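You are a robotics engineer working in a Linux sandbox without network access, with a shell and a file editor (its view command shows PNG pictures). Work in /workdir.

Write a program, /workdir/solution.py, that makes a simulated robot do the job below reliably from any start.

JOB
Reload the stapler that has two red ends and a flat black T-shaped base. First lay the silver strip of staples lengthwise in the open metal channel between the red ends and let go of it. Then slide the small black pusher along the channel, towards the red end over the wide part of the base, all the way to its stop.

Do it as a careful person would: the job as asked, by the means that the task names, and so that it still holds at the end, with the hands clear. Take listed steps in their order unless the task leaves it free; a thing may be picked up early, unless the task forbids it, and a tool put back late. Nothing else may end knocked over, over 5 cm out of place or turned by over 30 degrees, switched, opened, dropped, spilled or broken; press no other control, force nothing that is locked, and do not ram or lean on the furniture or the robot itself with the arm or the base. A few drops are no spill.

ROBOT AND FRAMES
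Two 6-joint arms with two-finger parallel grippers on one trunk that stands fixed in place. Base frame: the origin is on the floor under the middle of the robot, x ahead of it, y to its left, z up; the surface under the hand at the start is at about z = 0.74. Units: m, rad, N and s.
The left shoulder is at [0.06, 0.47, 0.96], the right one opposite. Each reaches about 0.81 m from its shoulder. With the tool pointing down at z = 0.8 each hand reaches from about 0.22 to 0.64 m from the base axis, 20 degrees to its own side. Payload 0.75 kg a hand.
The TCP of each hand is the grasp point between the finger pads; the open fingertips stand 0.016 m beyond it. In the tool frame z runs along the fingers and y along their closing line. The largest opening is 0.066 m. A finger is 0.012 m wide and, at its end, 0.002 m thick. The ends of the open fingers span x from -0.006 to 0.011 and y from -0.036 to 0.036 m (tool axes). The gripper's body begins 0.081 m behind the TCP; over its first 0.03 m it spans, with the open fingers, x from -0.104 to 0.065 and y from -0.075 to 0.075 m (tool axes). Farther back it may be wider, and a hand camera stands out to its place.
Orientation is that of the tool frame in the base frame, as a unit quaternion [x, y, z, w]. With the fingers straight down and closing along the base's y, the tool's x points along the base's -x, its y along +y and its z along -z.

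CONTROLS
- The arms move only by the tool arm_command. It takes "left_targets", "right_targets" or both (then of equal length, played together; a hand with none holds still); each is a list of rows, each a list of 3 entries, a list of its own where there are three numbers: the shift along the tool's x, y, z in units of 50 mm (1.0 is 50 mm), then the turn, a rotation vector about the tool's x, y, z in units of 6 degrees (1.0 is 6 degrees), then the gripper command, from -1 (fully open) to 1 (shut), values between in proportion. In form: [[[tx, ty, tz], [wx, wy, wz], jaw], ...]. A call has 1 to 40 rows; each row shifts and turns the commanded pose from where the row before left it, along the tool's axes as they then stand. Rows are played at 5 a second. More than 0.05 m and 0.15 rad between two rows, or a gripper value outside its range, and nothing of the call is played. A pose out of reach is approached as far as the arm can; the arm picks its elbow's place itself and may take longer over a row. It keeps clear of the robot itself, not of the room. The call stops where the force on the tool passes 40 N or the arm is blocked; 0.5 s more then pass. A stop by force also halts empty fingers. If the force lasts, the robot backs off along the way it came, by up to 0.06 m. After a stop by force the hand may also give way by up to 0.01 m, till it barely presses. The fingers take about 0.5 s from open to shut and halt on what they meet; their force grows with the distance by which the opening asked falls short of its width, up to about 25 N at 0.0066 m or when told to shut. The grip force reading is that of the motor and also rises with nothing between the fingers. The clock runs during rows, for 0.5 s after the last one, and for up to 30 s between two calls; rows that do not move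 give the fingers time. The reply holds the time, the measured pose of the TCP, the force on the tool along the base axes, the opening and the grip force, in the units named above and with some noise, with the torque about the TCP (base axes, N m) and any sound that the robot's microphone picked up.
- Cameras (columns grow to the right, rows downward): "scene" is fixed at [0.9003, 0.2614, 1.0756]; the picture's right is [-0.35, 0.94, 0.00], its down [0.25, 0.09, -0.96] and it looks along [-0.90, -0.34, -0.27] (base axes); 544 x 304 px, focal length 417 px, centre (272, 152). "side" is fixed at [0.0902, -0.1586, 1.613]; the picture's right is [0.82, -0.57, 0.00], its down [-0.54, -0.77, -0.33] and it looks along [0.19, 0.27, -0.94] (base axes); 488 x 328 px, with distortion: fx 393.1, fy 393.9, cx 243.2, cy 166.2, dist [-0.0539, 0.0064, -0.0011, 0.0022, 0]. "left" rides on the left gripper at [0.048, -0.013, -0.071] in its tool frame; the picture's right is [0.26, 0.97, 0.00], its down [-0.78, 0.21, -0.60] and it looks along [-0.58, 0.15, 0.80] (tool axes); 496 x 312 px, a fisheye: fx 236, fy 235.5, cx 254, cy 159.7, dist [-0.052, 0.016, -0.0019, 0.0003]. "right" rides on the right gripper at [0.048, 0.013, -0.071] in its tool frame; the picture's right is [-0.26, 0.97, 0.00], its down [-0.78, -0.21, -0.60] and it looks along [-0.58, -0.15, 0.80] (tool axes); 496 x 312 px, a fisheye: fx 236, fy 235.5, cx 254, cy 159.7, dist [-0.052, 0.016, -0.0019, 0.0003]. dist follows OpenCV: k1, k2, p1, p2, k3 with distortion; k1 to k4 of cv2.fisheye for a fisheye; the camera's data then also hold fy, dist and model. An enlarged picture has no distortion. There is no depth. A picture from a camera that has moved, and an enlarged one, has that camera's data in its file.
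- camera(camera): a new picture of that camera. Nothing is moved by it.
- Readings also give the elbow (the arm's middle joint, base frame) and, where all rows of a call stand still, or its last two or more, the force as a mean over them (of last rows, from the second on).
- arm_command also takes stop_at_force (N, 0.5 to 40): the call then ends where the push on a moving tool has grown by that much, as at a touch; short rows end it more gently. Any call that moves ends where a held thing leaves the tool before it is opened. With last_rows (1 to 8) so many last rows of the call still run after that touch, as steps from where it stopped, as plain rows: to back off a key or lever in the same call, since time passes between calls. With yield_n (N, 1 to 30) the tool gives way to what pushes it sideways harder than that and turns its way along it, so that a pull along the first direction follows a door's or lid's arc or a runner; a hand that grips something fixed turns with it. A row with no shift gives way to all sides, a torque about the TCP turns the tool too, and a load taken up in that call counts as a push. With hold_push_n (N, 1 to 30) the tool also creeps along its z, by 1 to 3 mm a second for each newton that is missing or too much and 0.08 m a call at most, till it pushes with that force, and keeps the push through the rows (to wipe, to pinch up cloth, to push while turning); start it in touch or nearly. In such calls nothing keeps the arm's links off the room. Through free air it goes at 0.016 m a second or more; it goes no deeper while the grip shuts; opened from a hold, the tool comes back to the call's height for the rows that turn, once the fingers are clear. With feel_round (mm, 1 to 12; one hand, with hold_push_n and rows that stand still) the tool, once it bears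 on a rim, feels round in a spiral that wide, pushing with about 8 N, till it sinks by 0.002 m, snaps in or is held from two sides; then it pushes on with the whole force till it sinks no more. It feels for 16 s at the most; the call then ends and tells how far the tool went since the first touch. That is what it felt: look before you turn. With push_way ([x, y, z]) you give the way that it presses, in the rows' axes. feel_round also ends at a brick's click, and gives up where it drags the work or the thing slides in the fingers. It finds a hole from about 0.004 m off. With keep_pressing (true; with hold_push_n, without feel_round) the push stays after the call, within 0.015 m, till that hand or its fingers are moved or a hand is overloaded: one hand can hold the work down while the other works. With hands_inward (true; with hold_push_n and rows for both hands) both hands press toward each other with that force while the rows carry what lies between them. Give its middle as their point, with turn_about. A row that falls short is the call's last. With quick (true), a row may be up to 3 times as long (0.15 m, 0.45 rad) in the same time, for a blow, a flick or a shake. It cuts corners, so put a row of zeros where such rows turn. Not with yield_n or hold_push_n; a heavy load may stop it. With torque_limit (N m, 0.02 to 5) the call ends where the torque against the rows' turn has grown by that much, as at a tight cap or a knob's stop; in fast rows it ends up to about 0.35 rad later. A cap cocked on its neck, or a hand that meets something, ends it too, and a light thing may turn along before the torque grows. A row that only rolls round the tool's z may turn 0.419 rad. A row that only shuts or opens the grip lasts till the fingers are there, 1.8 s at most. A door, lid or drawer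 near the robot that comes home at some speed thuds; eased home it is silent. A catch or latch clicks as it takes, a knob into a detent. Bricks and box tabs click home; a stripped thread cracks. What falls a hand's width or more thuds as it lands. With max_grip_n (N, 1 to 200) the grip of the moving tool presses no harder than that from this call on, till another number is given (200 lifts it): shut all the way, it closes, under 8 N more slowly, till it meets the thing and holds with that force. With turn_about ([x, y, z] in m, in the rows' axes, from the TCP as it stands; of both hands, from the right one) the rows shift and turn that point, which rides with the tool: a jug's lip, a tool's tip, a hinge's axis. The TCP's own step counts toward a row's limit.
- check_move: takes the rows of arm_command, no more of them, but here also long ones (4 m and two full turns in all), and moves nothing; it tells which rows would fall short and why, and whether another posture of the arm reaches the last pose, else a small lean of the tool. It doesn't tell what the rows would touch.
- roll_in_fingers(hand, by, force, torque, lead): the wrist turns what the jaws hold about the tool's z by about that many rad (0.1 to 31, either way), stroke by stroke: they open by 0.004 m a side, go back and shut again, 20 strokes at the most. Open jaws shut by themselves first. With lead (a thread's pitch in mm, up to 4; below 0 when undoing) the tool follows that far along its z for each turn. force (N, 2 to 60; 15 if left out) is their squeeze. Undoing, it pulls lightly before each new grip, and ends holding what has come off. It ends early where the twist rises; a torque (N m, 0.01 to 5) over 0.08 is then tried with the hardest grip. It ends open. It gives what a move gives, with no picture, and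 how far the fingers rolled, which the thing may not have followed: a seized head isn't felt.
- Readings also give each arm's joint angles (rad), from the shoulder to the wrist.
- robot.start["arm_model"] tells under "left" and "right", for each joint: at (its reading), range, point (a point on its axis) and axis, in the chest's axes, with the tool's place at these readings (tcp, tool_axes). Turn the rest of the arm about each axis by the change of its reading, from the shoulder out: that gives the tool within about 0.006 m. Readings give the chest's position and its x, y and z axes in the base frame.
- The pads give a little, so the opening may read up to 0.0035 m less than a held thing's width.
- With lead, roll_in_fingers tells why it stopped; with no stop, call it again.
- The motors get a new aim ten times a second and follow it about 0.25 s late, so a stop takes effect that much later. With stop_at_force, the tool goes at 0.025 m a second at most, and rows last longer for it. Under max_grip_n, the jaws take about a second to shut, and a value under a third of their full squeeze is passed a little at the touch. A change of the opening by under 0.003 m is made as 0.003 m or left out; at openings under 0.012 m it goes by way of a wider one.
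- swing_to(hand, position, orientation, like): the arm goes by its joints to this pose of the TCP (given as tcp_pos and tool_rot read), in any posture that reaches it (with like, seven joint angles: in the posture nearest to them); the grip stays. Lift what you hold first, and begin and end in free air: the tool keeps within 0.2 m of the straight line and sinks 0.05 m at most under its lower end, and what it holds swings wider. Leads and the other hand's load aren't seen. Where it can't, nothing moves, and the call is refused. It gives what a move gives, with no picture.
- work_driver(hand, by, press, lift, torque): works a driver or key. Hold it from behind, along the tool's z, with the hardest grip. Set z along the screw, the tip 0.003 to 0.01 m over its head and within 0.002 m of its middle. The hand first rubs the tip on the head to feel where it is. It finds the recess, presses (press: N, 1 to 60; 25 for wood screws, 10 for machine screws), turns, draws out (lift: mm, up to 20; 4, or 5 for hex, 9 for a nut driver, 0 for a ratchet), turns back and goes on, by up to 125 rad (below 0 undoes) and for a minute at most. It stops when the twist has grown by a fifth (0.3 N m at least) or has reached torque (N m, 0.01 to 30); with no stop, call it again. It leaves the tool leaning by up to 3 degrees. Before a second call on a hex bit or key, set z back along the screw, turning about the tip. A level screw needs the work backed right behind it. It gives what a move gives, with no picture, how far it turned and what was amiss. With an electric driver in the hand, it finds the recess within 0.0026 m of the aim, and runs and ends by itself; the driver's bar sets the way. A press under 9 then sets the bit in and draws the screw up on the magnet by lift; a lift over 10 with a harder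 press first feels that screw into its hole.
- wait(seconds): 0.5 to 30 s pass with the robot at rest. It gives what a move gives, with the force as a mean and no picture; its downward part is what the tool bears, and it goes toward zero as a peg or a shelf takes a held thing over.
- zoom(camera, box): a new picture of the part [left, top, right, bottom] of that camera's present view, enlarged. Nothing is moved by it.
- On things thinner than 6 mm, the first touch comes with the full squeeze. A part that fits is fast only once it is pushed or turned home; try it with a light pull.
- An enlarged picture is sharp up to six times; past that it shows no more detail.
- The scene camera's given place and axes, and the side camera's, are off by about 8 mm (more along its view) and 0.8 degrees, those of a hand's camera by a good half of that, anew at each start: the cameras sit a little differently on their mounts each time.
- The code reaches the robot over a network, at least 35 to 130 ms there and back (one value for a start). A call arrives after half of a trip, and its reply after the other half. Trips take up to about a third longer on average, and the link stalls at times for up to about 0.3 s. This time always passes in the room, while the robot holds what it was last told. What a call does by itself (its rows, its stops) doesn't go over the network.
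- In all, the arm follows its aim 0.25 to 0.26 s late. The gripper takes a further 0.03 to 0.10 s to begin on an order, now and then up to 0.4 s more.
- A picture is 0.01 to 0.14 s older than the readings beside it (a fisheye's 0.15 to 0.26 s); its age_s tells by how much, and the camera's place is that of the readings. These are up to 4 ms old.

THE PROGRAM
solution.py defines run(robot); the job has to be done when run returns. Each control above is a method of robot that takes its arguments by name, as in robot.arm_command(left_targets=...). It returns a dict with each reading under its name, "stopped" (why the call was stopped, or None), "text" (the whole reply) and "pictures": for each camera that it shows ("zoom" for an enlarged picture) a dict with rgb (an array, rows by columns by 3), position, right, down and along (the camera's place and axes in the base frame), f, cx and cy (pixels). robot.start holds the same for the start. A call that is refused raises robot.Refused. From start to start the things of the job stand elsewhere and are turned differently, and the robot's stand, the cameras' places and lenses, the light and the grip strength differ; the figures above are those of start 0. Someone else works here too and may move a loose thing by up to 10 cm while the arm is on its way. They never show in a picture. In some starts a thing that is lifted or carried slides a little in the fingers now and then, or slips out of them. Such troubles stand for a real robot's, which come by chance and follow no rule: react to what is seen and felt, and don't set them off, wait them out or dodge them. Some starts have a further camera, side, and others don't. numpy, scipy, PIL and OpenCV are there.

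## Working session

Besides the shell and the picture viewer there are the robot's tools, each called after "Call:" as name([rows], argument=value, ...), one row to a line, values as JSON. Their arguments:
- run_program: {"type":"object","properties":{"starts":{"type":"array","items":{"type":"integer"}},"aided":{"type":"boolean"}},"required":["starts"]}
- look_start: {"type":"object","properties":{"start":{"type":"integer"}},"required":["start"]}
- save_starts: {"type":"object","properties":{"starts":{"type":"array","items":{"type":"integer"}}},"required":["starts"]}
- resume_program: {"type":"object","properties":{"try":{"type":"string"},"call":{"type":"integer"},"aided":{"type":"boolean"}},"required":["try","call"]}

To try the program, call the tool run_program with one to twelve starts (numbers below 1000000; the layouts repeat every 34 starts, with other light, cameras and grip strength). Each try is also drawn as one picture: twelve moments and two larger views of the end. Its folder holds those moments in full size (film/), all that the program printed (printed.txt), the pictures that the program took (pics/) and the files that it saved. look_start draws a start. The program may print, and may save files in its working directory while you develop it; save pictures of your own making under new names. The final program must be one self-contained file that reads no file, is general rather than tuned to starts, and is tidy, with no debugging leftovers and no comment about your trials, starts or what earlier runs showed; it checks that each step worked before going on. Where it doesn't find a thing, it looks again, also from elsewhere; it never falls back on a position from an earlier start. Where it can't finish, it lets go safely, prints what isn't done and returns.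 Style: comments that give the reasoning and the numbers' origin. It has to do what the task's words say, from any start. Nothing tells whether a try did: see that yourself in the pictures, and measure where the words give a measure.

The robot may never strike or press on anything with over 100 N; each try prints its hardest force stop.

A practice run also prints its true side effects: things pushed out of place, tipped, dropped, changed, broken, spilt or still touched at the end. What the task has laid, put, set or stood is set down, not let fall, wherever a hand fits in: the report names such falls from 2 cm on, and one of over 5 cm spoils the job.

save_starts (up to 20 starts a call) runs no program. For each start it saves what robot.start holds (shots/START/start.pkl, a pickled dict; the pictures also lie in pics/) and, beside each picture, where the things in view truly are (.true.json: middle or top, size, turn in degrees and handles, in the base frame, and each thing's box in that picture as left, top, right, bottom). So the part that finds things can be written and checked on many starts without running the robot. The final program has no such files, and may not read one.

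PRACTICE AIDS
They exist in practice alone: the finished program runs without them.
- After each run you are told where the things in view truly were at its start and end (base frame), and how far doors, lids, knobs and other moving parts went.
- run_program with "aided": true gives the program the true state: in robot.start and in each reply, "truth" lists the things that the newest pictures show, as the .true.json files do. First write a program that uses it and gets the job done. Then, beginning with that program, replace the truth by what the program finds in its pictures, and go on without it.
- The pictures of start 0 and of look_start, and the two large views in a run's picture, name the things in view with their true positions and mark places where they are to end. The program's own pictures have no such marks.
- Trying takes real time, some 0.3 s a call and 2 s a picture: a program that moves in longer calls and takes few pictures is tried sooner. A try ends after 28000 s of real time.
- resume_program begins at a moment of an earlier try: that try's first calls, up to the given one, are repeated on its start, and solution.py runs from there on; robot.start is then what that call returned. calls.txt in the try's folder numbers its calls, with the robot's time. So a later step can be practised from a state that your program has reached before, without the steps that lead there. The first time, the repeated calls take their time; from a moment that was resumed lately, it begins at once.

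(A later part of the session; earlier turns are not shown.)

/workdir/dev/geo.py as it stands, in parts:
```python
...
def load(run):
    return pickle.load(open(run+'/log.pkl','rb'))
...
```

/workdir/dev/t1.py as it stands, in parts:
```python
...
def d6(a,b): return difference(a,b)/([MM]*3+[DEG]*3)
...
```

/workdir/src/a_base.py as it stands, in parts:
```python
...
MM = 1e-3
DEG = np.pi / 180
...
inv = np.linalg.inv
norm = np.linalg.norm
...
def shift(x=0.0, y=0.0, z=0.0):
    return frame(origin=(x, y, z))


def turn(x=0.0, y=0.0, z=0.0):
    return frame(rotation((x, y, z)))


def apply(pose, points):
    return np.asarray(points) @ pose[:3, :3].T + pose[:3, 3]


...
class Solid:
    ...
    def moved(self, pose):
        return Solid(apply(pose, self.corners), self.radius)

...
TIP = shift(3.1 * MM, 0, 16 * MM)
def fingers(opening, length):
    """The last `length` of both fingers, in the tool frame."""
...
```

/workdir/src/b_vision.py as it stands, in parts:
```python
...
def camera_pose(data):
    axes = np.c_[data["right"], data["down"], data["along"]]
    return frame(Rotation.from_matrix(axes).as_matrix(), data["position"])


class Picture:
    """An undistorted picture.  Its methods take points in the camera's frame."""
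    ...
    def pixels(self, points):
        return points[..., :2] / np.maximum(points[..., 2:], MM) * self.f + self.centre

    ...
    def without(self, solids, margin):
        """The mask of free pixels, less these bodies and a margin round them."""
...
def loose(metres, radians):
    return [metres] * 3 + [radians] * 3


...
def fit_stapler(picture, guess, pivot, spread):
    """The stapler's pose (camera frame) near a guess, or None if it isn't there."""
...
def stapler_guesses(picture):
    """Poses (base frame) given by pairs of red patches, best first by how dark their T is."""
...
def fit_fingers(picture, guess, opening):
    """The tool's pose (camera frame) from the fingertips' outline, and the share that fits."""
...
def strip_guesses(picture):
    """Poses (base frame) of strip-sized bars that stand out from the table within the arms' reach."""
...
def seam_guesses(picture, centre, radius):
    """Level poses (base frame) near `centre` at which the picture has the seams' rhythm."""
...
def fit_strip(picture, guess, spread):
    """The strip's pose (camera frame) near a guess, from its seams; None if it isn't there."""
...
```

```bash
cd /workdir && for s in 3 14; do echo == $s; cat runs/006_start$s/out.txt; done
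```

```text
== 3
#1 t=4.2 left move [  92.4  196.  -101.    -0.6   -0.3    0.1] miss [-1.8 -1.5 -3.7 -0.5  0.7  0. ] w 0.066 F [1.8, -2.1, 6.2]
#2 t=8.5 right move [ -44.2 -149.5  -15.8   -5.2   14.    44.7] miss [-1.7  0.2 -0.3  0.1  0.2 -0.1] w 0.066 F [11.4, 7.2, -1.3]
#4 t=15.1 right move [ 61.7 259.8 -39.7  14.2  -6.2  44.8] miss [-0.3  1.7 -2.  -0.1  0.1 -0.2] w 0.066 F [-13.4, -16.9, -2.0]
#5 t=16.2 right move [ 0.3 -1.7  2.   0.1 -0.1  0.2] miss [-1.1  0.7 -2.6 -0.3  0.3 -0.1] w 0.066 F [0.0, 1.3, -3.8]
#6 t=17.4 right move [ 1.1 -0.7  2.6  0.3 -0.3  0.1] miss [ 0.  -0.4 -3.1 -0.3  0.3  0. ] w 0.066 F [10.0, 13.2, 0.2]
#7 t=18.5 right move [-0.   0.4  3.1  0.3 -0.3 -0. ] miss [ 0.7 -0.5 -4.4 -0.3  0.2  0. ] w 0.066 F [14.7, 19.0, 0.1]
#8 t=19.7 right move [-0.7  0.5  4.4  0.3 -0.2 -0. ] miss [-0.4 -1.3 -1.9 -0.2  0.2  0. ] w 0.066 F [14.3, 17.4, -2.0]
#10 t=22.1 right move [  0.4   1.3 -58.1   0.2  -0.2  -0. ] miss [ 1.  -1.7 -0.2 -0.2  0.1  0. ] w 0.066 F [2.3, 2.6, 5.4]
#11 t=23.2 right move [-1.   1.7  0.2  0.2 -0.1 -0. ] miss [-0.4  0.3 -1.4 -0.2 -0.   0. ] w 0.066 F [9.7, 10.9, -5.8]
#12 t=24.3 right move [ 0.4 -0.3  1.4  0.2  0.  -0. ] miss [-0.3  0.3 -1.5 -0.2 -0.   0.3] w 0.066 F [5.6, 8.7, -7.7]
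#13 t=25.5 right move [ 0.3 -0.3  1.5  0.2  0.  -0.3] miss [ 0.4 -0.1  0.5  0.3 -0.2 -0.1] w 0.066 F [13.1, 17.8, -3.8]
#15 t=26.9 right move [ -0.4   0.1 -15.5  -0.3   0.2   0.1] miss [ 2.2 -0.3  1.1 -0.2 -0.6  0.2] w 0.066 F [2.8, 1.8, 5.2]
#16 t=28.0 right move [-2.2  0.3 -1.1  0.2  0.6 -0.2] miss [-0.2 -0.2 -0.4 -0.2 -0.   0. ] w 0.066 F [0.7, 0.1, 4.1]
#18 t=29.2 right move [ 0.2 -1.8  2.4  0.2  0.  -0. ] miss [ 0.4  0.4 -1.8 -0.1  0.2  0.2] w 0.066 F [13.1, 16.7, -3.9]
#19 t=30.3 right move [-0.4 -0.4  1.8  0.1 -0.2 -0.2] miss [ 0.9  0.8 -1.6  0.2 -0.  -0.2] w 0.066 F [12.0, 13.8, -4.8]
#20 t=31.4 right move [-0.9 -0.8  1.6 -0.2  0.   0.2] miss [-1.3 -1.9 -1.  -0.5 -0.  -0.2] w 0.066 F [13.0, 15.4, -5.5]
#21 t=32.6 right move [1.3 1.9 1.  0.5 0.  0.2] miss [ 1.4  1.5  2.3  0.2 -0.4  0.2] w 0.066 F [-7.8, -10.3, 3.2]
#22 t=33.7 right move [-1.4 -1.5 -2.3 -0.2  0.4 -0.2] miss [-1.1 -1.1 -2.2 -0.3  0.3  0.3] w 0.066 F [-5.1, -4.6, 2.3]
#24 t=35.5 right move [ 1.1  3.1 35.2 12.3 -0.3 -0.4] miss [-0.3 -0.2  0.3 -0.3 -0.   0.2] w 0.066 F [13.3, 15.9, -2.2]
#26 t=37.9 right move [  0.3   0.2  -0.3 -23.7  -0.   -0.2] miss [ 0.9  1.4 -0.2  0.2 -0.1 -0.2] w 0.066 F [-13.7, -19.7, -0.8]
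#27 t=39.0 right move [-0.9 -1.4  0.2 -0.2  0.1  0.2] miss [-1.5 -1.2 -1.8 -0.3  0.4  0.1] w 0.066 F [17.2, 22.8, -2.0]
#28 t=40.2 right move [ 1.5  1.2  1.8  0.3 -0.4 -0.1] miss [ 0.7 -0.4 -0.5 -0.1 -0.1  0.2] w 0.066 F [3.5, 5.0, -5.9]
#30 t=47.0 right move [ -0.7 -49.6  30.5   9.6  -9.4 -89.8] miss [ 1.   1.3  1.5  0.5 -0.2  0.1] w 0.066 F [13.5, 14.5, -0.8]
#31 t=48.1 right move [-1.  -1.3 -1.5 -0.5  0.2 -0.1] miss [ 0.  -0.8 -0.7  0.1  0.  -0.3] w 0.066 F [-1.0, 0.0, 3.0]
#32 t=49.3 right move [-0.   0.8  0.7 -0.1 -0.   0.3] miss [-1.  -1.9 -0.7 -0.2  0.3 -0.1] w 0.066 F [-10.0, -11.9, -1.1]
#33 t=50.4 right move [ 1.   1.9  0.7  0.2 -0.3  0.1] miss [-0.6 -0.1 -0.8 -0.1 -0.   0.3] w 0.066 F [-10.6, -11.5, 0.8]
#35 t=52.2 right move [  0.6   0.1 -34.2   0.1   0.   -0.3] miss [ 0.4  0.8  1.5  0.1  0.1 -0.2] w 0.066 F [-1.3, -0.1, 4.7]
#36 t=53.3 right move [-0.4 -0.8 -1.5 -0.1 -0.1  0.2] miss [ 1.3  0.9 -0.   0.2 -0.3 -0.1] w 0.066 F [-3.0, -1.9, 3.7]
#37 t=54.6 right move [-1.3 -0.9  0.  -0.2  0.3  0.1] miss [ 0.1 -0.2 -1.3  0.1  0.1 -0.1] w 0.066 F [2.2, 2.0, 3.1]
#38 t=55.7 right move [-0.1  0.2  1.3 -0.1 -0.1  0.1] miss [ 0.3 -0.8 -0.4 -0.   0.2  0.1] w 0.066 F [1.9, 0.3, -7.4]
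#39 t=56.8 right move [-0.3  0.8  0.4  0.  -0.2 -0.1] miss [ 1.   1.2  1.   0.2 -0.1  0.1] w 0.066 F [1.2, -0.2, -9.2]
#41 t=58.6 right move [-1.  28.8 -1.  -0.2  0.1 -0.1] miss [-0.5 -0.9  0.3 -0.2 -0.1  0. ] w 0.066 F [-11.7, -14.0, 0.3]
#42 t=59.8 right move [ 0.5  0.9 -0.3  0.2  0.1 -0. ] miss [ 0.   0.1  0.2 -0.2  0.   0.2] w 0.066 F [-12.8, -13.2, -0.4]
#44 t=61.5 right move [ -0.  -30.1  -0.2   0.2   0.   -0.2] miss [-0.5  0.9  1.7 -0.   0.  -0.2] w 0.066 F [13.2, 14.8, -3.4]
#45 t=62.7 right move [ 0.5 -0.9 -1.7  0.  -0.   0.2] miss [ 0.3 -0.9 -1.1  0.3  0.1 -0.1] w 0.066 F [2.4, 2.4, 4.7]
#46 t=63.8 right move [-0.3  0.9  1.1 -0.3 -0.1  0.1] miss [ 0.  -0.1 -1.3 -0.1  0.3  0.1] w 0.066 F [-9.1, -11.7, 0.6]
#47 t=65.0 right move [-0.   0.1  1.3  0.1 -0.3 -0.1] miss [ 0.2  0.1  1.3 -0.  -0.   0.1] w 0.066 F [13.2, 13.9, -4.0]
#48 t=66.1 right move [-0.2 -0.1 -1.3  0.   0.  -0.1] miss [ 0.3  1.  -0.1  0.1 -0.2  0. ] w 0.066 F [-5.0, -6.8, 1.3]
#50 t=70.5 right move [ -60.3 -231.   125.1   -0.1    0.2   -0. ] miss [-1.1  1.2  3.8  1.3 -0.8  0.3] w 0.066 F [10.8, 6.5, -0.3]
#51 t=74.5 left move [ -0.2 -70.5 -68.3   0.1  -0.8 -51. ] miss [-0.1 -0.7  0.8 -0.3  0.4  0.4] w 0.066 F [-10.3, 8.7, 0.6]
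#52 t=75.6 left move [ 0.1  0.7 -0.8  0.3 -0.4 -0.4] miss [-1.8 -0.5 -1.7  0.1 -0.  -0.2] w 0.066 F [11.3, -9.3, -2.0]
#53 t=76.7 left move [ 1.8  0.5  1.7 -0.1  0.   0.2] miss [-1.8  0.2 -1.9  0.1  0.2 -0.2] w 0.066 F [-1.8, -0.4, -8.4]
#54 t=77.9 left move [ 1.8 -0.2  1.9 -0.1 -0.2  0.2] miss [ 1.   1.2 -0.1  0.   0.1 -0.2] w 0.066 F [-2.9, 1.2, -6.5]
#55 t=79.0 left move [-1.  -1.2  0.1 -0.  -0.1  0.2] miss [ 1.2  0.9  0.1  0.   0.1 -0.1] w 0.066 F [7.8, -5.4, -3.6]
#58 t=81.4 left move [ -1.2  -0.9 -60.1  -0.   -0.1   0.1] miss [-0.3 -1.9  1.8 -0.1 -0.2  0.3] w 0.066 F [2.0, -1.0, 5.6]
#59 t=82.6 left move [ 0.3  1.9 -1.8  0.1  0.2 -0.3] miss [-1.  -2.  -0.1 -0.1  0.  -0. ] w 0.066 F [0.8, -1.7, 5.8]
#60 t=83.7 left move [ 1.   2.   0.1  0.1 -0.   0. ] miss [ 0.3  0.2 -0.2 -0.1  0.2 -0.1] w 0.066 F [9.2, -7.9, -4.3]
#62 t=85.5 left move [ -0.3  -0.2 -29.8   0.1  -0.2   0.1] miss [-1.1  0.9 -0.1  0.2  0.2 -0.1] w 0.066 F [2.9, -2.0, 5.7]
#63 t=86.6 left move [ 1.1 -0.9  0.1 -0.2 -0.2  0.1] miss [ 0.8 -1.4  0.5 -0.3 -0.3 -0.1] w 0.066 F [-9.9, 7.9, 1.7]
#64 t=87.8 left move [-0.8  1.4 -0.5  0.3  0.3  0.1] miss [ 1.1 -1.7  0.8 -0.3 -0.3 -0.1] w 0.066 F [-5.2, 2.1, 3.7]
#65 t=88.9 left move [-1.1  1.7 -0.8  0.3  0.3  0.1] miss [ 0.8 -0.4  1.1 -0.   0.  -0.3] w 0.066 F [1.2, -1.1, 3.3]
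#66 t=90.0 left move [-0.8  0.4 -1.1  0.  -0.   0.3] miss [-0.4  0.2  0.3  0.   0.1 -0.3] w 0.066 F [2.1, -1.9, 5.1]
#68 t=92.4 left move [  0.4  -0.2 109.7  -0.   -0.1   0.3] miss [ 0.2  1.6 -1.8  0.3  0.4  0.2] w 0.066 F [0.7, -0.3, -9.0]
#69 t=97.4 left move [  31.8 -179.6  -16.2   -0.4   -0.2  -39.2] miss [ 3.8  1.7 -0.6  0.2 -0.3  0.5] w 0.066 F [-13.1, 18.3, -1.6]
#70 t=98.6 left move [-3.8 -1.7  0.6 -0.2  0.3 -0.5] miss [-0.4  0.9 -2.8  0.6  0.1 -0.1] w 0.066 F [9.6, -13.0, -3.1]
#71 t=99.8 left move [ 0.4 -0.9  2.8 -0.6 -0.1  0.1] miss [-0.6  1.1 -2.9  0.7  0.1 -0.1] w 0.066 F [9.5, -13.0, -3.4]
#72 t=100.9 left move [ 0.6 -1.1  2.9 -0.7 -0.1  0.1] miss [-0.2  0.6 -1.8  0.2 -0.1  0. ] w 0.066 F [16.3, -21.9, -0.5]
#73 t=102.0 left move [ 0.2 -0.6  1.8 -0.2  0.1 -0. ] miss [ 0.1  1.2 -1.4  0.1  0.2  0.1] w 0.066 F [0.2, -1.3, -8.1]
#74 t=None left move [  -0.1 -111.2    1.4    0.3   37.3  176. ] miss [   0.1  111.2   -1.4   -0.3  -37.3 -176. ] w 0.066 F None
the left hand does not reach [ 0.39 -0.05  0.89]
#74 t=None left move [  -0.1 -111.2  -48.6    0.3   37.3  176. ] miss [   0.1  111.2   48.6   -0.3  -37.3 -176. ] w 0.066 F None
the left hand does not reach [ 0.39 -0.05  0.84]
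#74 t=None left move [  -0.1 -111.2  -63.6    0.3   37.3  176. ] miss [   0.1  111.2   63.6   -0.3  -37.3 -176. ] w 0.066 F None
the left hand does not reach [ 0.39 -0.05  0.83]
#74 t=None left move [  -0.1 -113.2  -61.6    0.3   37.3  176. ] miss [   0.1  113.2   61.6   -0.3  -37.3 -176. ] w 0.066 F None
the left hand does not reach [ 0.39 -0.05  0.83]
== 14
#1 t=3.6 left move [ 23.8 197.7 -27.3  -0.6  -0.3  -0. ] miss [-2.8 -0.3 -1.  -0.   0.6  0.1] w 0.066 F [13.7, -8.8, 1.8]
#2 t=8.1 right move [ -24.3 -113.5  -88.9   -5.3   14.    44.7] miss [-0.6 -0.4 -1.3 -0.1  0.2 -0.1] w 0.066 F [3.8, 2.2, 6.6]
#4 t=14.8 right move [ 10.6 260.4 -38.7  14.4  -6.1  44.8] miss [ 1.2 -0.3 -1.2 -0.4 -0.1 -0. ] w 0.066 F [-12.2, -18.6, -2.7]
#5 t=16.1 right move [-1.2  0.3  1.2  0.4  0.1  0. ] miss [-0.1 -0.  -2.4 -0.2  0.3 -0.1] w 0.066 F [11.6, 14.4, 2.1]
#6 t=17.3 right move [ 0.1  0.   2.4  0.2 -0.3  0.1] miss [ 1.3 -0.5 -2.5 -0.3 -0.2  0.3] w 0.066 F [8.1, 11.7, -1.5]
#7 t=18.6 right move [-1.3  0.5  2.5  0.3  0.2 -0.3] miss [-0.5 -0.7 -3.2 -0.4  0.2 -0.2] w 0.066 F [7.8, 11.1, -3.0]
#8 t=19.8 right move [ 0.5  0.7  3.2  0.4 -0.2  0.2] miss [-1.4  0.1 -3.2 -0.4  0.2  0.2] w 0.066 F [11.5, 15.4, -1.8]
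#10 t=22.2 right move [  1.4  -0.1 -56.8   0.4  -0.2  -0.2] miss [-0.4  0.4  1.  -0.2  0.2  0.1] w 0.066 F [2.8, 4.6, 6.4]
#11 t=23.4 right move [ 0.4 -0.4 -1.   0.2 -0.2 -0.1] miss [-0.9 -0.5 -3.5  0.2 -0.   0.2] w 0.066 F [12.5, 18.7, -2.4]
#12 t=24.7 right move [ 0.9  0.5  3.5 -0.2  0.  -0.2] miss [ 0.7 -0.1 -0.4 -0.1 -0.1 -0.2] w 0.066 F [-2.9, -3.5, -8.2]
#14 t=26.3 right move [ -0.7   0.1 -14.6   0.1   0.1   0.2] miss [ 0.6 -0.1  1.  -0.  -0.2 -0.2] w 0.066 F [0.9, 2.0, 5.6]
#15 t=27.5 right move [-0.6  0.1 -1.   0.   0.2  0.2] miss [ 0.4 -0.8  0.  -0.  -0.2 -0.2] w 0.066 F [3.5, 5.8, 5.6]
#16 t=28.8 right move [-0.4  0.8 -0.   0.   0.2  0.2] miss [ 0.1 -0.7 -1.3 -0.1  0.1 -0.1] w 0.066 F [-10.1, -12.3, 2.9]
#17 t=30.1 right move [-0.1  0.7  1.3  0.1 -0.1  0.1] miss [-0.8 -0.4 -0.8  0.   0.3  0.2] w 0.066 F [4.2, 6.8, -7.6]
#19 t=31.5 right move [ 0.8 -1.6  2.8  0.  -0.3 -0.2] miss [-0.2  1.2  0.2  0.2 -0.2  0.2] w 0.066 F [12.0, 19.0, -5.6]
#20 t=32.7 right move [ 0.2 -1.2 -0.2 -0.2  0.2 -0.2] miss [ 1.   1.   0.5  0.4 -0.2 -0. ] w 0.066 F [-0.6, 1.1, 4.6]
#21 t=33.9 right move [-1.  -1.  -0.5 -0.4  0.2  0. ] miss [ 0.2 -0.6 -0.4 -0.  -0.  -0.1] w 0.066 F [-12.7, -16.9, 1.4]
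#23 t=35.9 right move [-0.2  2.6 33.4 12.  -0.   0.1] miss [ 0.4  0.2  2.3  0.2 -0.  -0. ] w 0.066 F [12.7, 18.0, -3.0]
#24 t=37.2 right move [-0.4 -0.2 -2.3 -0.2  0.   0. ] miss [-1.2  0.3 -1.9 -0.3  0.2  0.1] w 0.066 F [-4.9, -7.6, 2.0]
#25 t=38.4 right move [ 1.2 -0.3  1.9  0.3 -0.2 -0.1] miss [-1.3  0.5 -0.4 -0.1  0.2  0.3] w 0.066 F [11.5, 16.0, -3.3]
#26 t=39.6 right move [ 1.3 -0.5  0.4  0.1 -0.2 -0.3] miss [ 0.2 -0.1 -1.1 -0.1 -0.1  0.1] w 0.066 F [6.2, 8.4, -5.3]
#27 t=40.9 right move [-0.2  0.1  1.1  0.1  0.1 -0.1] miss [-1.3 -1.7 -1.2 -0.5  0.3  0.1] w 0.066 F [8.0, 11.7, -6.7]
#29 t=43.5 right move [  1.3   1.7   1.2 -23.5  -0.3  -0. ] miss [-0.5  1.6  0.2  0.5  0.   0.2] w 0.066 F [-12.7, -21.3, -0.7]
#30 t=44.7 right move [ 0.5 -1.6 -0.2 -0.5 -0.  -0.2] miss [-0.3  1.   1.   0.2  0.   0.2] w 0.066 F [-8.4, -15.4, 1.2]
#31 t=46.0 right move [ 0.3 -1.  -1.  -0.2 -0.  -0.2] miss [-0.6 -1.5 -1.3 -0.4  0.2 -0. ] w 0.066 F [-4.3, -5.7, 1.8]
#32 t=47.2 right move [ 0.6  1.5  1.3  0.4 -0.2  0. ] miss [ 1.1 -1.  -2.1 -0.3 -0.  -0.2] w 0.066 F [9.7, 13.7, -4.9]
#33 t=48.5 right move [-1.1  1.   2.1  0.3  0.   0.2] miss [ 1.5  0.6 -0.6  0.1 -0.2  0. ] w 0.066 F [15.3, 22.8, -2.0]
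#35 t=55.3 right move [ -1.5 -50.6  30.6   9.6  -9.2 -89.6] miss [ 0.8 -0.3  1.6 -0.  -0.  -0. ] w 0.066 F [13.7, 17.3, -1.7]
#36 t=56.5 right move [-0.8  0.3 -1.6  0.   0.   0. ] miss [ 0.2 -1.  -0.4 -0.  -0.  -0. ] w 0.066 F [4.3, 3.7, 6.3]
#37 t=57.7 right move [-0.2  1.   0.4  0.   0.   0. ] miss [-1.2 -1.1 -0.8 -0.2  0.1 -0.1] w 0.066 F [-9.1, -13.1, -2.2]
#38 t=59.0 right move [ 1.2  1.1  0.8  0.2 -0.1  0.1] miss [-0.8  1.1  0.9 -0.   0.2 -0. ] w 0.066 F [-12.7, -14.7, -2.0]
#39 t=60.2 right move [ 0.8 -1.1 -0.9  0.  -0.2  0. ] miss [-0.4  0.6 -0.4  0.1  0.   0.1] w 0.066 F [11.7, 14.5, -3.1]
#41 t=62.2 right move [  0.4  -0.6 -34.6  -0.1   0.   -0.1] miss [ 0.5 -0.7  1.3 -0.  -0.   0.1] w 0.066 F [2.9, 3.9, 6.0]
#42 t=63.5 right move [-0.5  0.7 -1.3  0.   0.  -0.1] miss [ 0.8 -0.2 -1.3 -0.   0.1  0.1] w 0.066 F [2.1, 3.1, 5.5]
#43 t=64.8 right move [-0.8  0.2  1.3  0.  -0.1 -0.1] miss [ 0.4  0.3  0.2 -0.  -0.2 -0. ] w 0.066 F [8.7, 10.2, -7.5]
#45 t=66.7 right move [-0.4 29.7 -0.2  0.   0.2  0. ] miss [-1.4 -0.3 -0.4 -0.2  0.1 -0. ] w 0.066 F [-11.3, -16.3, -1.1]
#46 t=68.0 right move [ 1.4  0.3  0.4  0.2 -0.1  0. ] miss [1.  0.7 1.  0.2 0.1 0.1] w 0.066 F [-12.1, -15.0, 0.7]
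#47 t=69.3 right move [-1.  -0.7 -1.  -0.2 -0.1 -0.1] miss [ 1.1  1.2  0.   0.5  0.  -0. ] w 0.066 F [0.7, 1.7, 4.7]
#48 t=70.5 right move [-1.1 -1.2 -0.  -0.5 -0.   0. ] miss [-0.7 -2.6 -3.9 -0.6  0.3 -0.3] w 0.066 F [5.3, 6.2, 4.6]
#49 t=71.8 right move [ 0.7  2.6  3.9  0.6 -0.3  0.3] miss [-1.   0.2 -0.1 -0.2 -0.1 -0. ] w 0.066 F [-0.8, -2.4, -8.0]
#51 t=73.8 right move [  1.  -30.2   0.1   0.2   0.1   0. ] miss [ 0.9  1.4  2.4  0.1  0.2 -0. ] w 0.066 F [13.4, 17.4, -2.5]
#52 t=75.0 right move [-0.9 -1.4 -2.4 -0.1 -0.2  0. ] miss [ 0.8  0.4  1.4  0.2 -0.1 -0. ] w 0.066 F [13.8, 16.3, -2.8]
#53 t=76.3 right move [-0.8 -0.4 -1.4 -0.2  0.1  0. ] miss [ 1.  -0.1 -1.  -0.  -0.1 -0.1] w 0.066 F [2.2, 2.9, 6.4]
#54 t=77.5 right move [-1.   0.1  1.   0.   0.1  0.1] miss [ 0.3 -0.7 -0.6 -0.1  0.  -0.1] w 0.066 F [13.5, 14.5, -5.8]
#56 t=82.1 right move [ -10.3 -229.3  125.6    0.1   -0.     0.1] miss [-2.2  0.5  2.6  0.9 -0.1  0.1] w 0.066 F [14.4, 7.9, 1.6]
#57 t=86.4 left move [-131.2  -26.7  -71.     0.2   -0.6   31.9] miss [ 1.3  0.2  0.7 -0.5 -0.  -0.2] w 0.066 F [9.9, -9.5, -1.4]
#58 t=87.8 left move [-1.3 -0.2 -0.7  0.5  0.   0.2] miss [-0.1 -1.2  0.5 -0.3 -0.3  0. ] w 0.066 F [-6.4, 8.8, -2.1]
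#59 t=89.0 left move [ 0.1  1.2 -0.5  0.3  0.3 -0. ] miss [-0.   0.3  0.3 -0.  -0.  -0.2] w 0.066 F [-8.0, 8.2, -1.9]
#62 t=91.8 left move [  0.   -0.3 -60.3   0.    0.    0.2] miss [ 0.3 -0.2  0.5 -0.2 -0.2  0.4] w 0.066 F [1.1, 0.5, 6.8]
#64 t=93.8 left move [ -0.3   0.2 -30.5   0.2   0.2  -0.4] miss [ 0.2 -0.2 -0.2 -0.2 -0.2  0.4] w 0.066 F [1.7, -2.0, 7.4]
#66 t=96.4 left move [ -0.2   0.2 110.2   0.2   0.2  -0.4] miss [ 1.8 -0.9 -0.3 -0.3  0.  -0.2] w 0.066 F [1.7, -0.7, -10.8]
#67 t=104.3 left move [ 112.2 -222.1  -17.7    0.1   -0.3 -121.8] miss [-1.1  1.3 -4.7  0.8  0.3  0.2] w 0.066 F [-10.6, 17.4, -1.2]
#68 t=105.5 left move [ 1.1 -1.3  4.7 -0.8 -0.3 -0.2] miss [-0.8  1.6 -4.3  0.8  0.5 -0.2] w 0.066 F [5.8, -9.9, -2.2]
#69 t=106.8 left move [ 0.8 -1.6  4.3 -0.8 -0.5  0.2] miss [ 0.1  0.9 -4.9  0.6  0.4 -0. ] w 0.066 F [10.0, -16.5, -2.2]
#70 t=108.0 left move [-0.1 -0.9  4.9 -0.6 -0.4  0. ] miss [-1.1 -0.4  0.4 -0.2  0.   0.3] w 0.066 F [14.2, -20.4, -1.0]
#71 t=109.2 left move [ 1.1  0.4 -0.4  0.2 -0.  -0.3] miss [-1.1  0.5 -0.1  0.3  0.   0.3] w 0.066 F [-12.5, 17.3, -1.4]
#74 t=122.5 left move [   1.1 -110.5    0.1   -0.1   36.9  175.9] miss [-0.2  0.3 -2.6  0.4  0.  -0.3] w 0.066 F [12.4, -18.9, -2.9]
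#75 t=123.8 left move [ 0.2 -0.3  2.6 -0.4 -0.   0.3] miss [-0.4  0.2 -2.1  0.4  0.  -0.2] w 0.066 F [8.6, -11.9, -4.7]
#76 t=125.0 left move [ 0.4 -0.2  2.1 -0.4 -0.   0.2] miss [ 0.3  0.3 -1.2  0.3  0.1  0.1] w 0.066 F [12.7, -21.2, -2.0]
#77 t=126.2 left move [-0.3 -0.3  1.2 -0.3 -0.1 -0.1] miss [ 0.5  0.7 -1.  -0.1 -0.1  0.4] w 0.066 F [11.8, -18.0, -2.7]
#78 t=127.5 left move [-0.5 -0.7  1.   0.1  0.1 -0.4] miss [ 1.2  0.6 -0.4  0.   0.   0.2] w 0.066 F [-12.5, 18.2, -0.7]
#80 t=129.8 left move [ -1.2  -0.6 -49.6  -0.   -0.   -0.2] miss [ 0.8 -0.6 -0.2  0.3 -0.1 -0.3] w 0.066 F [3.3, -2.4, 5.5]
#82 t=131.4 left move [ -0.8   0.6 -14.8  -0.3   0.1   0.3] miss [-1.6 -1.3 -0.2 -0.3 -0.  -0.2] w 0.066 F [1.9, -2.0, 6.1]
#83 t=132.7 left move [1.6 1.3 0.2 0.3 0.  0.2] miss [ 0.8 -0.9  1.8  0.   0.   0.2] w 0.066 F [-12.2, 17.3, 1.6]
#84 t=133.9 left move [-0.8  0.9 -1.8 -0.  -0.  -0.2] miss [-0.4  1.6 -1.4  0.3  0.2 -0. ] w 0.066 F [12.1, -19.2, -4.6]
#85 t=135.2 left move [ 0.4 -1.6  1.4 -0.3 -0.2  0. ] miss [ 0.5 -0.4  1.4 -0.2  0.1  0.1] w 0.066 F [3.9, -8.4, -6.1]
#86 t=136.4 left move [-0.5  0.4 -1.4  0.2 -0.1 -0.1] miss [ 0.6 -1.4  2.  -0.3 -0.2 -0. ] w 0.066 F [-3.8, 9.1, 4.2]
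#88 t=137.8 left move [-0.6 -0.6  0.   0.3  0.2  0. ] miss [-1.3 -0.7 -0.4 -0.2 -0.1  0.1] w 0.066 F [-6.9, 11.8, 2.7]
#89 t=139.0 left move [ 1.3  0.7  0.4  0.2  0.1 -0.1] miss [-0.4  0.3 -1.5  0.3 -0.  -0.1] w 0.066 F [-12.1, 17.1, 1.8]
#90 t=140.3 left move [ 0.4 -0.3  1.5 -0.3  0.   0.1] miss [ 1.8  1.  -1.8  0.2  0.   0.2] w 0.066 F [10.2, -16.3, -6.4]
#91 t=141.5 left move [-1.8 -1.   1.8 -0.2 -0.  -0.2] miss [ 1.9  1.  -2.3  0.1 -0.   0.3] w 0.066 F [9.0, -14.5, -5.6]
#92 t=142.7 left move [-1.9 -1.   2.3 -0.1  0.  -0.3] miss [-1.9  1.  -2.9  0.5  0.3 -0.1] w 0.066 F [7.9, -10.9, -8.6]
```

```bash
cd /workdir && cat > dev/t3.py <<'EOF'
import sys
_a=sys.argv
__name__='x'
exec(open('dev/t1.py').read())
for s in _a[1:]:
    st,L,E=pickle.load(open(f'runs/006_start{s}/log.pkl','rb'))
    Ms={}
    print('== start',s)
    for i,(tag,h,T,q,w,d,F,truth) in enumerate(E):
        p=Picture(d,camera_pose(d));M=inv(p.pose)@T
        t=time.time()
        if tag=='fing':
            M2,sh=fit_fingers(p,M,w);Ms[h]=inv(M)@M2
            print(i,h,'fing',d6(np.eye(4),Ms[h]),round(sh,2));continue
        M2=M@Ms[h]
        p.free=p.without([f.moved(M2) for f in fingers(w,.07)],2*MM)
        if tag=='stap':
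            X=fit_stapler(p,M2@inv(T)@F,M2,loose(.012,3*DEG))
            print(i,h,'stap',(inv(F)@T@TIP)[:3,3]*1e3,None if X is None else d6(T,F@inv(X)@M2),round(time.time()-t,1))
        else:
            p.pose=T@inv(M2)
            g=seam_guesses(p,F[:3,3],.03)
            X=fit_strip(p,inv(p.pose)@g[0],loose(.015,5*DEG)) if g else None
            print(i,h,'strip',(inv(F)@T@TIP)[:3,3]*1e3,None if X is None else d6(T,F@inv(X)@M2),round(time.time()-t,1))
EOF
python3 dev/t3.py 3 8 14 15
```

```text
== start 3
0 right fing [-3.22  1.42  3.77 -0.04 -0.01  0.02] 1.0
1 right stap [-21.27   0.37 148.11] [-2.77 -1.66  3.08  3.2   4.64 -1.3 ] 0.2
2 right stap [-20.11  -0.44  90.48] [-2.6  -1.    3.41  2.85  4.33 -1.97] 0.2
3 right stap [-20.25   0.2   74.61] [-2.16 -0.82  4.05  2.82  4.24 -2.35] 0.1
4 right stap [-23.09   1.07  74.82] [-1.33  0.34  5.31  3.17  3.94 -2.44] 0.1
5 right stap [-20.19   0.29 110.3 ] [ 0.46 -0.55  4.63  2.86  3.88 -2.29] 0.2
6 right stap [-20.38  -0.74 109.51] [-5.13 -3.3   2.75  2.93  5.29 -1.32] 0.2
7 right stap [-70.05   0.6  139.2 ] [-3.55  0.9   5.28  2.78  4.85 -2.14] 0.2
8 right stap [-68.84  -1.03 105.99] [-3.43  0.34  4.07  2.42  4.58 -2.69] 0.2
9 right stap [-39.88  -0.   105.2 ] [-2.83  1.33  4.1   2.19  4.86 -2.38] 0.2
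10 right stap [-68.97  -0.26 104.89] [-3.04  1.21  5.5   2.67  4.56 -2.68] 0.2
11 left fing [-0.68 -1.3   1.78 -0.12  0.01  0.24] 0.95
12 left strip [ -0.05  -1.53 130.11] [ 0.58 -5.35  0.1  -0.2  -2.96 -4.38] 0.1
13 left strip [-0.04 -0.36 69.8 ] [-2.48 -8.09 -0.29 -0.29 -3.   -4.56] 0.1
14 left strip [ 0.41  0.14 40.31] [-2.53 -8.34 -0.48 -0.37 -3.06 -4.77] 0.1
15 left stap [101.22  -0.13 138.6 ] [-4.08 -7.92 -0.1  -0.6  -3.83 -2.84] 0.2
== start 8
0 right fing [-0.79  0.9   4.07 -0.04  0.01  0.05] 0.88
1 right stap [-19.72  -0.31 149.1 ] [-0.09  1.59 -1.73 -0.33 -0.99  3.32] 0.2
2 right stap [-20.12   1.96  90.  ] [ 0.1   1.63 -2.31 -0.47 -1.01  3.3 ] 0.1
3 right stap [-19.75  -0.02  74.21] [-0.29  1.69 -1.77 -0.61 -1.06  3.43] 0.1
4 right stap [-21.8   -0.36  77.  ] [ 0.16  3.68 -2.   -0.46 -1.06  3.36] 0.1
5 right stap [-20.23  -0.27 110.41] [-1.32  1.48 -1.9  -0.58 -1.56  3.12] 0.1
6 right stap [-20.36  -1.25 110.5 ] [-0.06  1.83 -0.68 -0.3  -0.41  3.39] 0.2
7 right stap [-70.44  -0.5  140.  ] [-0.59  2.59  0.3  -0.65 -0.76  3.32] 0.2
8 right stap [-70.1   -0.23 105.39] None 0.1
9 right stap [-39.87  -0.56 104.39] [-0.49  3.61 -0.72 -1.19 -0.76  3.2 ] 0.2
10 right stap [-69.47   0.1  105.1 ] None 0.1
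11 left fing [ 6.52 -0.66 -7.15 -0.02 -0.01  0.02] 0.69
12 left strip [  0.29  -0.45 129.71] [-1.98  6.35  4.57  0.96  2.11  3.02] 0.1
13 left strip [-0.25 -0.08 70.1 ] [-1.56  6.33  4.67  1.22  2.    3.25] 0.1
14 left strip [-0.46  0.57 39.99] [-0.94  7.35  4.64  0.92  1.99  3.27] 0.1
15 left stap [100.61   1.57 139.62] [-0.46 11.83  3.8   1.05  2.58  2.12] 0.2
== start 14
0 right fing [-3.51 -1.93  7.17 -0.05 -0.    0.05] 1.0
1 right stap [-19.91   1.36 146.82] [ 4.12  2.22 -2.02 -4.09 -4.01  6.7 ] 0.2
2 right stap [-20.12  -0.71  89.6 ] [ 3.09  3.11 -2.   -4.08 -3.77  7.46] 0.1
3 right stap [-20.4    0.78  74.2 ] [ 3.18  2.7  -3.24 -4.34 -3.68  7.69] 0.1
4 right stap [-22.6  -0.2  76.6] [ 3.43  4.13 -1.3  -3.88 -3.88  7.63] 0.1
5 right stap [-21.74   1.29 108.8 ] [ 0.57  3.78 -4.63 -4.24 -4.14  7.75] 0.1
6 right stap [-19.44  -1.47 109.39] [ 4.94  2.38  0.24 -4.25 -3.35  6.52] 0.2
7 right stap [-69.37   0.4  139.6 ] [ 3.71  0.82 -0.63 -3.83 -3.37  7.41] 0.2
8 right stap [-69.7   -0.36 105.19] [ 3.36  1.82 -1.22 -4.07 -3.28  7.72] 0.2
9 right stap [-39.76   0.97 104.89] [ 3.97  3.38 -1.63 -4.52 -3.3   7.3 ] 0.2
10 right stap [-70.73  -0.3  104.4 ] [ 3.49  1.96 -1.45 -4.04 -3.27  7.75] 0.2
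11 left fing [-5.2  -1.29  1.02 -0.04  0.01  0.09] 1.0
12 left strip [ -0.11  -0.24 130.3 ] [ -8.84  -4.91  -0.85   3.8    3.32 177.95] 0.1
13 left strip [-0.17  0.36 70.5 ] [ -8.32  -2.26  -0.92   3.     2.96 177.34] 0.1
14 left strip [-0.08  0.3  39.8 ] [ -7.7   -1.09  -0.57   2.57   2.48 176.99] 0.1
15 left stap [100.49   1.12 139.92] [ 1.11 -0.85 -2.28  1.85 -2.71 -0.8 ] 0.2
16 left stap [ -9.44  -1.22 139.64] [-3.38 -1.18 -5.    2.1  -2.19 -1.11] 0.2
17 left stap [-10.58  -0.79  89.8 ] [-4.7  -1.75 -4.87  2.06 -2.12 -1.5 ] 0.1
18 left stap [-11.41  -0.63  77.  ] [-5.06 -1.71 -4.73  2.   -2.02 -1.62] 0.1
19 left stap [-11.03   1.89  74.07] [-4.64 -1.58 -5.13  1.9  -2.08 -1.61] 0.2
== start 15
0 right fing [-1.5  -4.04 -0.55 -0.    0.01  0.01] 0.7
1 right stap [-20.79  -0.79 146.52] [-3.57 -1.89  1.7   3.21  3.93  0.57] 0.2
2 right stap [-20.01  -0.58  89.62] [-2.53 -1.88  4.2   3.11  3.65 -0.17] 0.2
3 right stap [-20.51   0.03  74.2 ] [-1.89 -1.95  5.08  2.95  3.6  -0.32] 0.1
4 right stap [-21.09  -0.2   77.49] [-2.7  -2.12  3.72  3.05  3.56 -0.31] 0.1
5 right stap [-19.34  -0.35 110.41] [-0.79 -3.68  3.22  2.43  3.26 -0.52] 0.2
6 right stap [-20.1   -0.8  109.53] [-3.46 -1.78  4.48  3.91  4.12  0.74] 0.2
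7 right stap [-71.03  -0.07 139.69] [-2.64  0.58  5.12  3.12  3.24 -0.2 ] 0.2
8 right stap [-70.26  -0.32 105.69] None 0.1
9 right stap [-40.35   0.43 104.3 ] [-0.73  0.64  4.2   2.71  3.52 -0.44] 0.2
10 right stap [-70.18   0.21 105.5 ] None 0.1
11 left fing [ 2.97 -1.38 -6.87 -0.08 -0.01  0.1 ] 0.85
12 left strip [ -0.44   0.88 128.41] [ 0.47 -2.02 -1.65  0.52 -0.81 -4.29] 0.1
13 left strip [-0.21  0.25 69.2 ] [ 0.6  -4.34  1.35  0.28 -1.93 -4.46] 0.1
14 left strip [-0.16  0.24 39.29] [ 0.65 -3.2   1.26  0.3  -1.93 -4.41] 0.1
```

```bash
cd /workdir && cat dev/m.py dev/t2.py; ls runs/006_start3/pics | head -40
```

```text
import sys,cv2,numpy as np
# usage: m.py out ncols scale files...
out=sys.argv[1];nc=int(sys.argv[2]);sc=float(sys.argv[3]);ims=[cv2.imread(f) for f in sys.argv[4:]]
ims=[cv2.resize(i,None,fx=sc,fy=sc,interpolation=cv2.INTER_CUBIC if sc>1 else cv2.INTER_AREA) for i in ims]
H=max(i.shape[0] for i in ims);W=max(i.shape[1] for i in ims)
ims=[cv2.copyMakeBorder(i,0,H-i.shape[0],0,W-i.shape[1],0) for i in ims]
for i,f in zip(ims,sys.argv[4:]): cv2.putText(i,f.split('/')[-1][:-4],(3,14),0,0.45,(0,255,255),1)
while len(ims)%nc: ims.append(ims[0]*0)
cv2.imwrite(out,np.vstack([np.hstack(ims[i:i+nc]) for i in range(0,len(ims),nc)]))
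from t1 import *
L=pickle.load(open('runs/004_start0/log.pkl','rb'))
W=shift(.34,-.05,.74)@turn(z=90*DEG)
last={}
of=Estimate.fit
def fit(self,picture,points,seen,tangents,tol):
    m=of(self,picture,points,seen,tangents,tol);last['v']=(picture.pixels(apply(self.pose,points)),picture.pixels(seen),m);return m
Estimate.fit=fit
out=[]
for i in(9,10):
    h='right'
    d=L[i][1]['pictures']['zoom'];p=Picture(d,camera_pose(d));T=tool(L[i][2],h);M=inv(p.pose)@T;w=L[i][2][h+'_grip_width']
    M2,sh=fit_fingers(p,M,w)
    p.free=p.without([f.moved(M2) for f in fingers(w,.07)],2*MM)
    X=fit_stapler(p,inv(p.pose)@W,M,loose(.012,3*DEG))
    im=d['rgb'][:,:,::-1].copy();im[p.free<.5,0]=120;im=cv2.resize(im,None,fx=2,fy=2,interpolation=cv2.INTER_CUBIC)
    for a,b,m in zip(*last['v']):
        A=((a+.5)*2*16).astype(int);B=((a+5*(b-a)+.5)*2*16).astype(int)
        cv2.circle(im,A,16,(0,255,0),-1,cv2.LINE_AA,4);cv2.line(im,A,B,(0,255,255),1,cv2.LINE_AA,4)
    out.append(im)
cv2.imwrite('dev/m1.png',np.hstack([out[0][:,230:],out[1]]))
000_left.json
000_left.png
000_right.json
000_right.png
000_scene.json
000_scene.png
000_side.json
000_side.png
004_zoom.json
004_zoom.png
011_zoom.json
011_zoom.png
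017_zoom.json
017_zoom.png
021_zoom.json
021_zoom.png
028_zoom.json
028_zoom.png
030_zoom.json
030_zoom.png
035_zoom.json
035_zoom.png
041_zoom.json
041_zoom.png
048_zoom.json
048_zoom.png
052_zoom.json
052_zoom.png
059_zoom.json
059_zoom.png
068_zoom.json
068_zoom.png
069_zoom.json
069_zoom.png
074_zoom.json
074_zoom.png
081_zoom.json
081_zoom.png
090_zoom.json
090_zoom.png
```

```bash
cd /workdir && cat > dev/t4.py <<'EOF'
import sys,json,glob
_a=sys.argv
__name__='x'
exec(open('dev/t1.py').read())
def truth(s):
    T={}
    for f in glob.glob(f'shots/{s}/pics/*.true.json'):
        j=json.load(open(f))
        for t in (j if isinstance(j,list) else j.get('things',j)): T[t['name']]=t
    b=T['booklet stapler'];s=T['staple strip']
    return shift(*b['centre'][:2],.74)@turn(z=(b['yaw']-90)*DEG), shift(*s['centre'][:2],.748)@turn(z=(s['yaw']+90)*DEG)
if __name__=='x' and len(_a)>1:
  for s in eval(_a[1]):
    st=pickle.load(open(f'shots/{s}/start.pkl','rb'));W,S=truth(s)
    line=f'{s:3d}'
    for cam in('scene','side'):
        if cam not in st['pictures']: continue
        d=st['pictures'][cam];p=Picture(d,camera_pose(d));t=time.time()
        g=stapler_guesses(p)
        line+=f' | {cam} W{len(g)} '+(str(d6(W,g[0])[[0,1,5]].round(0)) if g else '-')
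        g=strip_guesses(p)
        e=[norm(d6(S,x)[:2]) for x in g]
        line+=f' S{len(g)} '+(f'k={np.argmin(e)} {min(e):.0f}mm {(d6(S,g[np.argmin(e)])[5]+90)%180-90:.0f}deg' if g else '-')
    print(line)
EOF
python3 dev/t4.py "range(40)"
```

```text
  0 | scene W1 [14. 13.  3.] S3 k=0 19mm 3deg | side W1 [ 4.  0. -1.] S3 k=1 304mm 8deg
  1 | scene W1 [-15.  -9.   1.] S3 k=1 5mm -12deg | side W1 [ 8.  2. -0.] S3 k=0 19mm -2deg
  2 | scene W1 [-17.   5.  -0.] S3 k=0 12mm -5deg | side W2 [ 2.  1. -1.] S3 k=1 14mm 5deg
  3 | scene W1 [  0. -11.  -0.] S3 k=0 11mm 1deg | side W1 [ 4. -2. -0.] S3 k=0 427mm 51deg
  4 | scene W1 [11. 17. -0.] S3 k=0 22mm 1deg | side W1 [16. -5. -0.] S3 k=1 329mm 61deg
  5 | scene W1 [-16.   2.   1.] S3 k=0 26mm -2deg | side W1 [17. -5.  0.] S3 k=2 100mm 53deg
  6 | scene W1 [11.  5.  2.] S3 k=2 200mm -85deg | side W1 [-2.  2. -1.] S3 k=2 256mm 20deg
  7 | scene W1 [-8. -5.  2.] S3 k=0 10mm 1deg | side W1 [ 8. -1. -0.] S3 k=1 11mm -4deg
  8 | scene W1 [6. 2. 2.] S3 k=0 6mm 3deg | side W1 [  2. -11.   0.] S3 k=2 317mm -67deg
  9 | scene W1 [-8. -9.  1.] S3 k=1 131mm 11deg | side W1 [ 2. -8. -0.] S3 k=0 436mm -34deg
 10 | scene W1 [0. 5. 3.] S3 k=0 8mm 4deg | side W1 [-0.  4. -1.] S3 k=1 7mm 4deg
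 11 | scene W1 [-4. -5.  2.] S3 k=2 220mm -23deg | side W1 [ 3. -0.  0.] S3 k=1 222mm 82deg
 12 | scene W1 [-2.  2.  4.] S3 k=0 11mm 5deg | side W1 [-4. -4. -0.] S3 k=1 220mm -45deg
 13 | scene W1 [ -4. -12.   1.] S3 k=0 9mm 3deg | side W1 [ 1.  6. -0.] S3 k=2 13mm 3deg
 14 | scene W1 [-26.   4.   0.] S3 k=0 285mm 73deg | side W1 [-3. -0.  0.] S3 k=0 78mm -82deg
 15 | scene W1 [42. 15.  3.] S3 k=0 35mm 0deg | side W1 [-1.  5. -1.] S3 k=0 6mm 0deg
 16 | scene W1 [-15.   2.  -0.] S3 k=0 16mm 1deg | side W1 [ -4. -14.   1.] S3 k=1 238mm 16deg
 17 | scene W1 [-8. -7. -1.] S3 k=0 12mm 4deg | side W1 [  4. -10.  -2.] S3 k=2 152mm 4deg
 18 | scene W1 [8. 5. 1.] S3 k=1 12mm -2deg | side W1 [-0.  1. -0.] S3 k=2 9mm -2deg
 19 | scene W1 [11. 11. -0.] S3 k=0 22mm -2deg | side W1 [ 8.  6. -0.] S3 k=2 9mm -2deg
 20 | scene W1 [-10. -22.   0.] S3 k=2 129mm -34deg | side W1 [10. -1. -0.] S3 k=2 100mm 11deg
 21 | scene W1 [ 8. -2.  1.] S3 k=0 167mm 59deg | side W1 [12. -4.  1.] S3 k=1 122mm 89deg
 22 | scene W1 [-24.  -1.   2.] S3 k=1 34mm 3deg | side W1 [ 4. -5. -0.] S3 k=1 458mm -87deg
 23 | scene W1 [ 8. -2. -1.] S3 k=1 225mm 81deg | side W1 [-13.  -1.  -0.] S3 k=0 14mm 6deg
 24 | scene W1 [-5. -8.  2.] S3 k=0 7mm -3deg | side W1 [ 7.  5. -1.] S3 k=0 1mm 2deg
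 25 | scene W1 [ 5. 15.  2.] S3 k=2 420mm -15deg | side W1 [ 6. -2. -0.] S3 k=1 188mm 65deg
 26 | scene W1 [-7.  7.  1.] S3 k=2 16mm -3deg | side W1 [-1. -6.  0.] S3 k=0 16mm 2deg
 27 | scene W1 [-9.  6.  0.] S3 k=0 17mm 1deg | side W1 [ 5.  1. -1.] S3 k=0 11mm -4deg
 28 | scene W1 [  2. -13.   0.] S3 k=0 34mm -4deg | side W1 [-0.  8. -0.] S3 k=1 7mm -4deg
 29 | scene W1 [12. -2.  1.] S3 k=0 13mm 1deg | side W2 [ 3. -2. -0.] S3 k=2 4mm 1deg
 30 | scene W1 [ 4. -4. -0.] S3 k=0 4mm 5deg | side W1 [ 1. -0. -0.] S3 k=0 12mm 10deg
 31 | scene W1 [-15. -18.   4.] S3 k=0 29mm 1deg | side W1 [ 5. -9. -0.] S3 k=0 18mm 1deg
 32 | scene W1 [ 1. -5.  2.] S3 k=0 12mm -1deg | side W1 [ 0. -5.  0.] S3 k=0 8mm -1deg
 33 | scene W1 [-9. -9. -0.] S3 k=0 10mm 1deg | side W1 [ 0. -5. -0.] S3 k=1 11mm 1deg
 34 | scene W1 [-14.  -4.   1.] S3 k=1 19mm 3deg | side W1 [-5. -4. -1.] S3 k=0 489mm -37deg
 35 | scene W1 [  1. -20.   3.] S3 k=0 11mm 8deg | side W1 [ 6. -5. -1.] S3 k=0 19mm -2deg
 36 | scene W1 [ 4. 15. -1.] S3 k=0 25mm -5deg | side W1 [-1.  3. -0.] S3 k=2 299mm -40deg
 37 | scene W2 [15. -5.  1.] S3 k=0 16mm -4deg | side W1 [-2. -5. -0.] S3 k=0 459mm 41deg
 38 | scene W1 [12.  0. -0.] S3 k=1 12mm -4deg | side W1 [ 8. -5. -0.] S3 k=1 19mm 1deg
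 39 | scene W1 [-26.  27.   0.] S3 k=0 41mm -7deg | side W1 [ 4.  1. -1.] S3 k=0 6mm 3deg
```

```bash
cd /workdir && cat > dev/t5.py <<'EOF'
import sys
_b=sys.argv;sys.argv=sys.argv[:1]
exec(open('dev/t4.py').read())
ims=[]
for s in eval(_b[1]):
    st=pickle.load(open(f'shots/{s}/start.pkl','rb'));W,S=truth(s)
    d=st['pictures'][_b[2]];p=Picture(d,camera_pose(d))
    im=cv2.resize(d['rgb'][:,:,::-1],None,fx=1.5,fy=1.5,interpolation=cv2.INTER_CUBIC)
    for g,c in [(x,(0,255,255)) for x in strip_guesses(p)]+[(S,(0,255,0))]:
        for e in(-.06,.06):
            a=(p.pixels(apply(inv(p.pose)@g,[e,0,0]))+.5)*1.5
            cv2.circle(im,a.astype(int),2,c,-1)
    cv2.putText(im,str(s),(3,14),0,.5,(0,255,255))
    ims.append(im)
cv2.imwrite('dev/m1.png',np.vstack([np.hstack(ims[i:i+2]) for i in range(0,len(ims),2)]))
EOF
python3 dev/t5.py "[6,9,11,14,20,21,23,25]" scene
```

```text
(no output)
```

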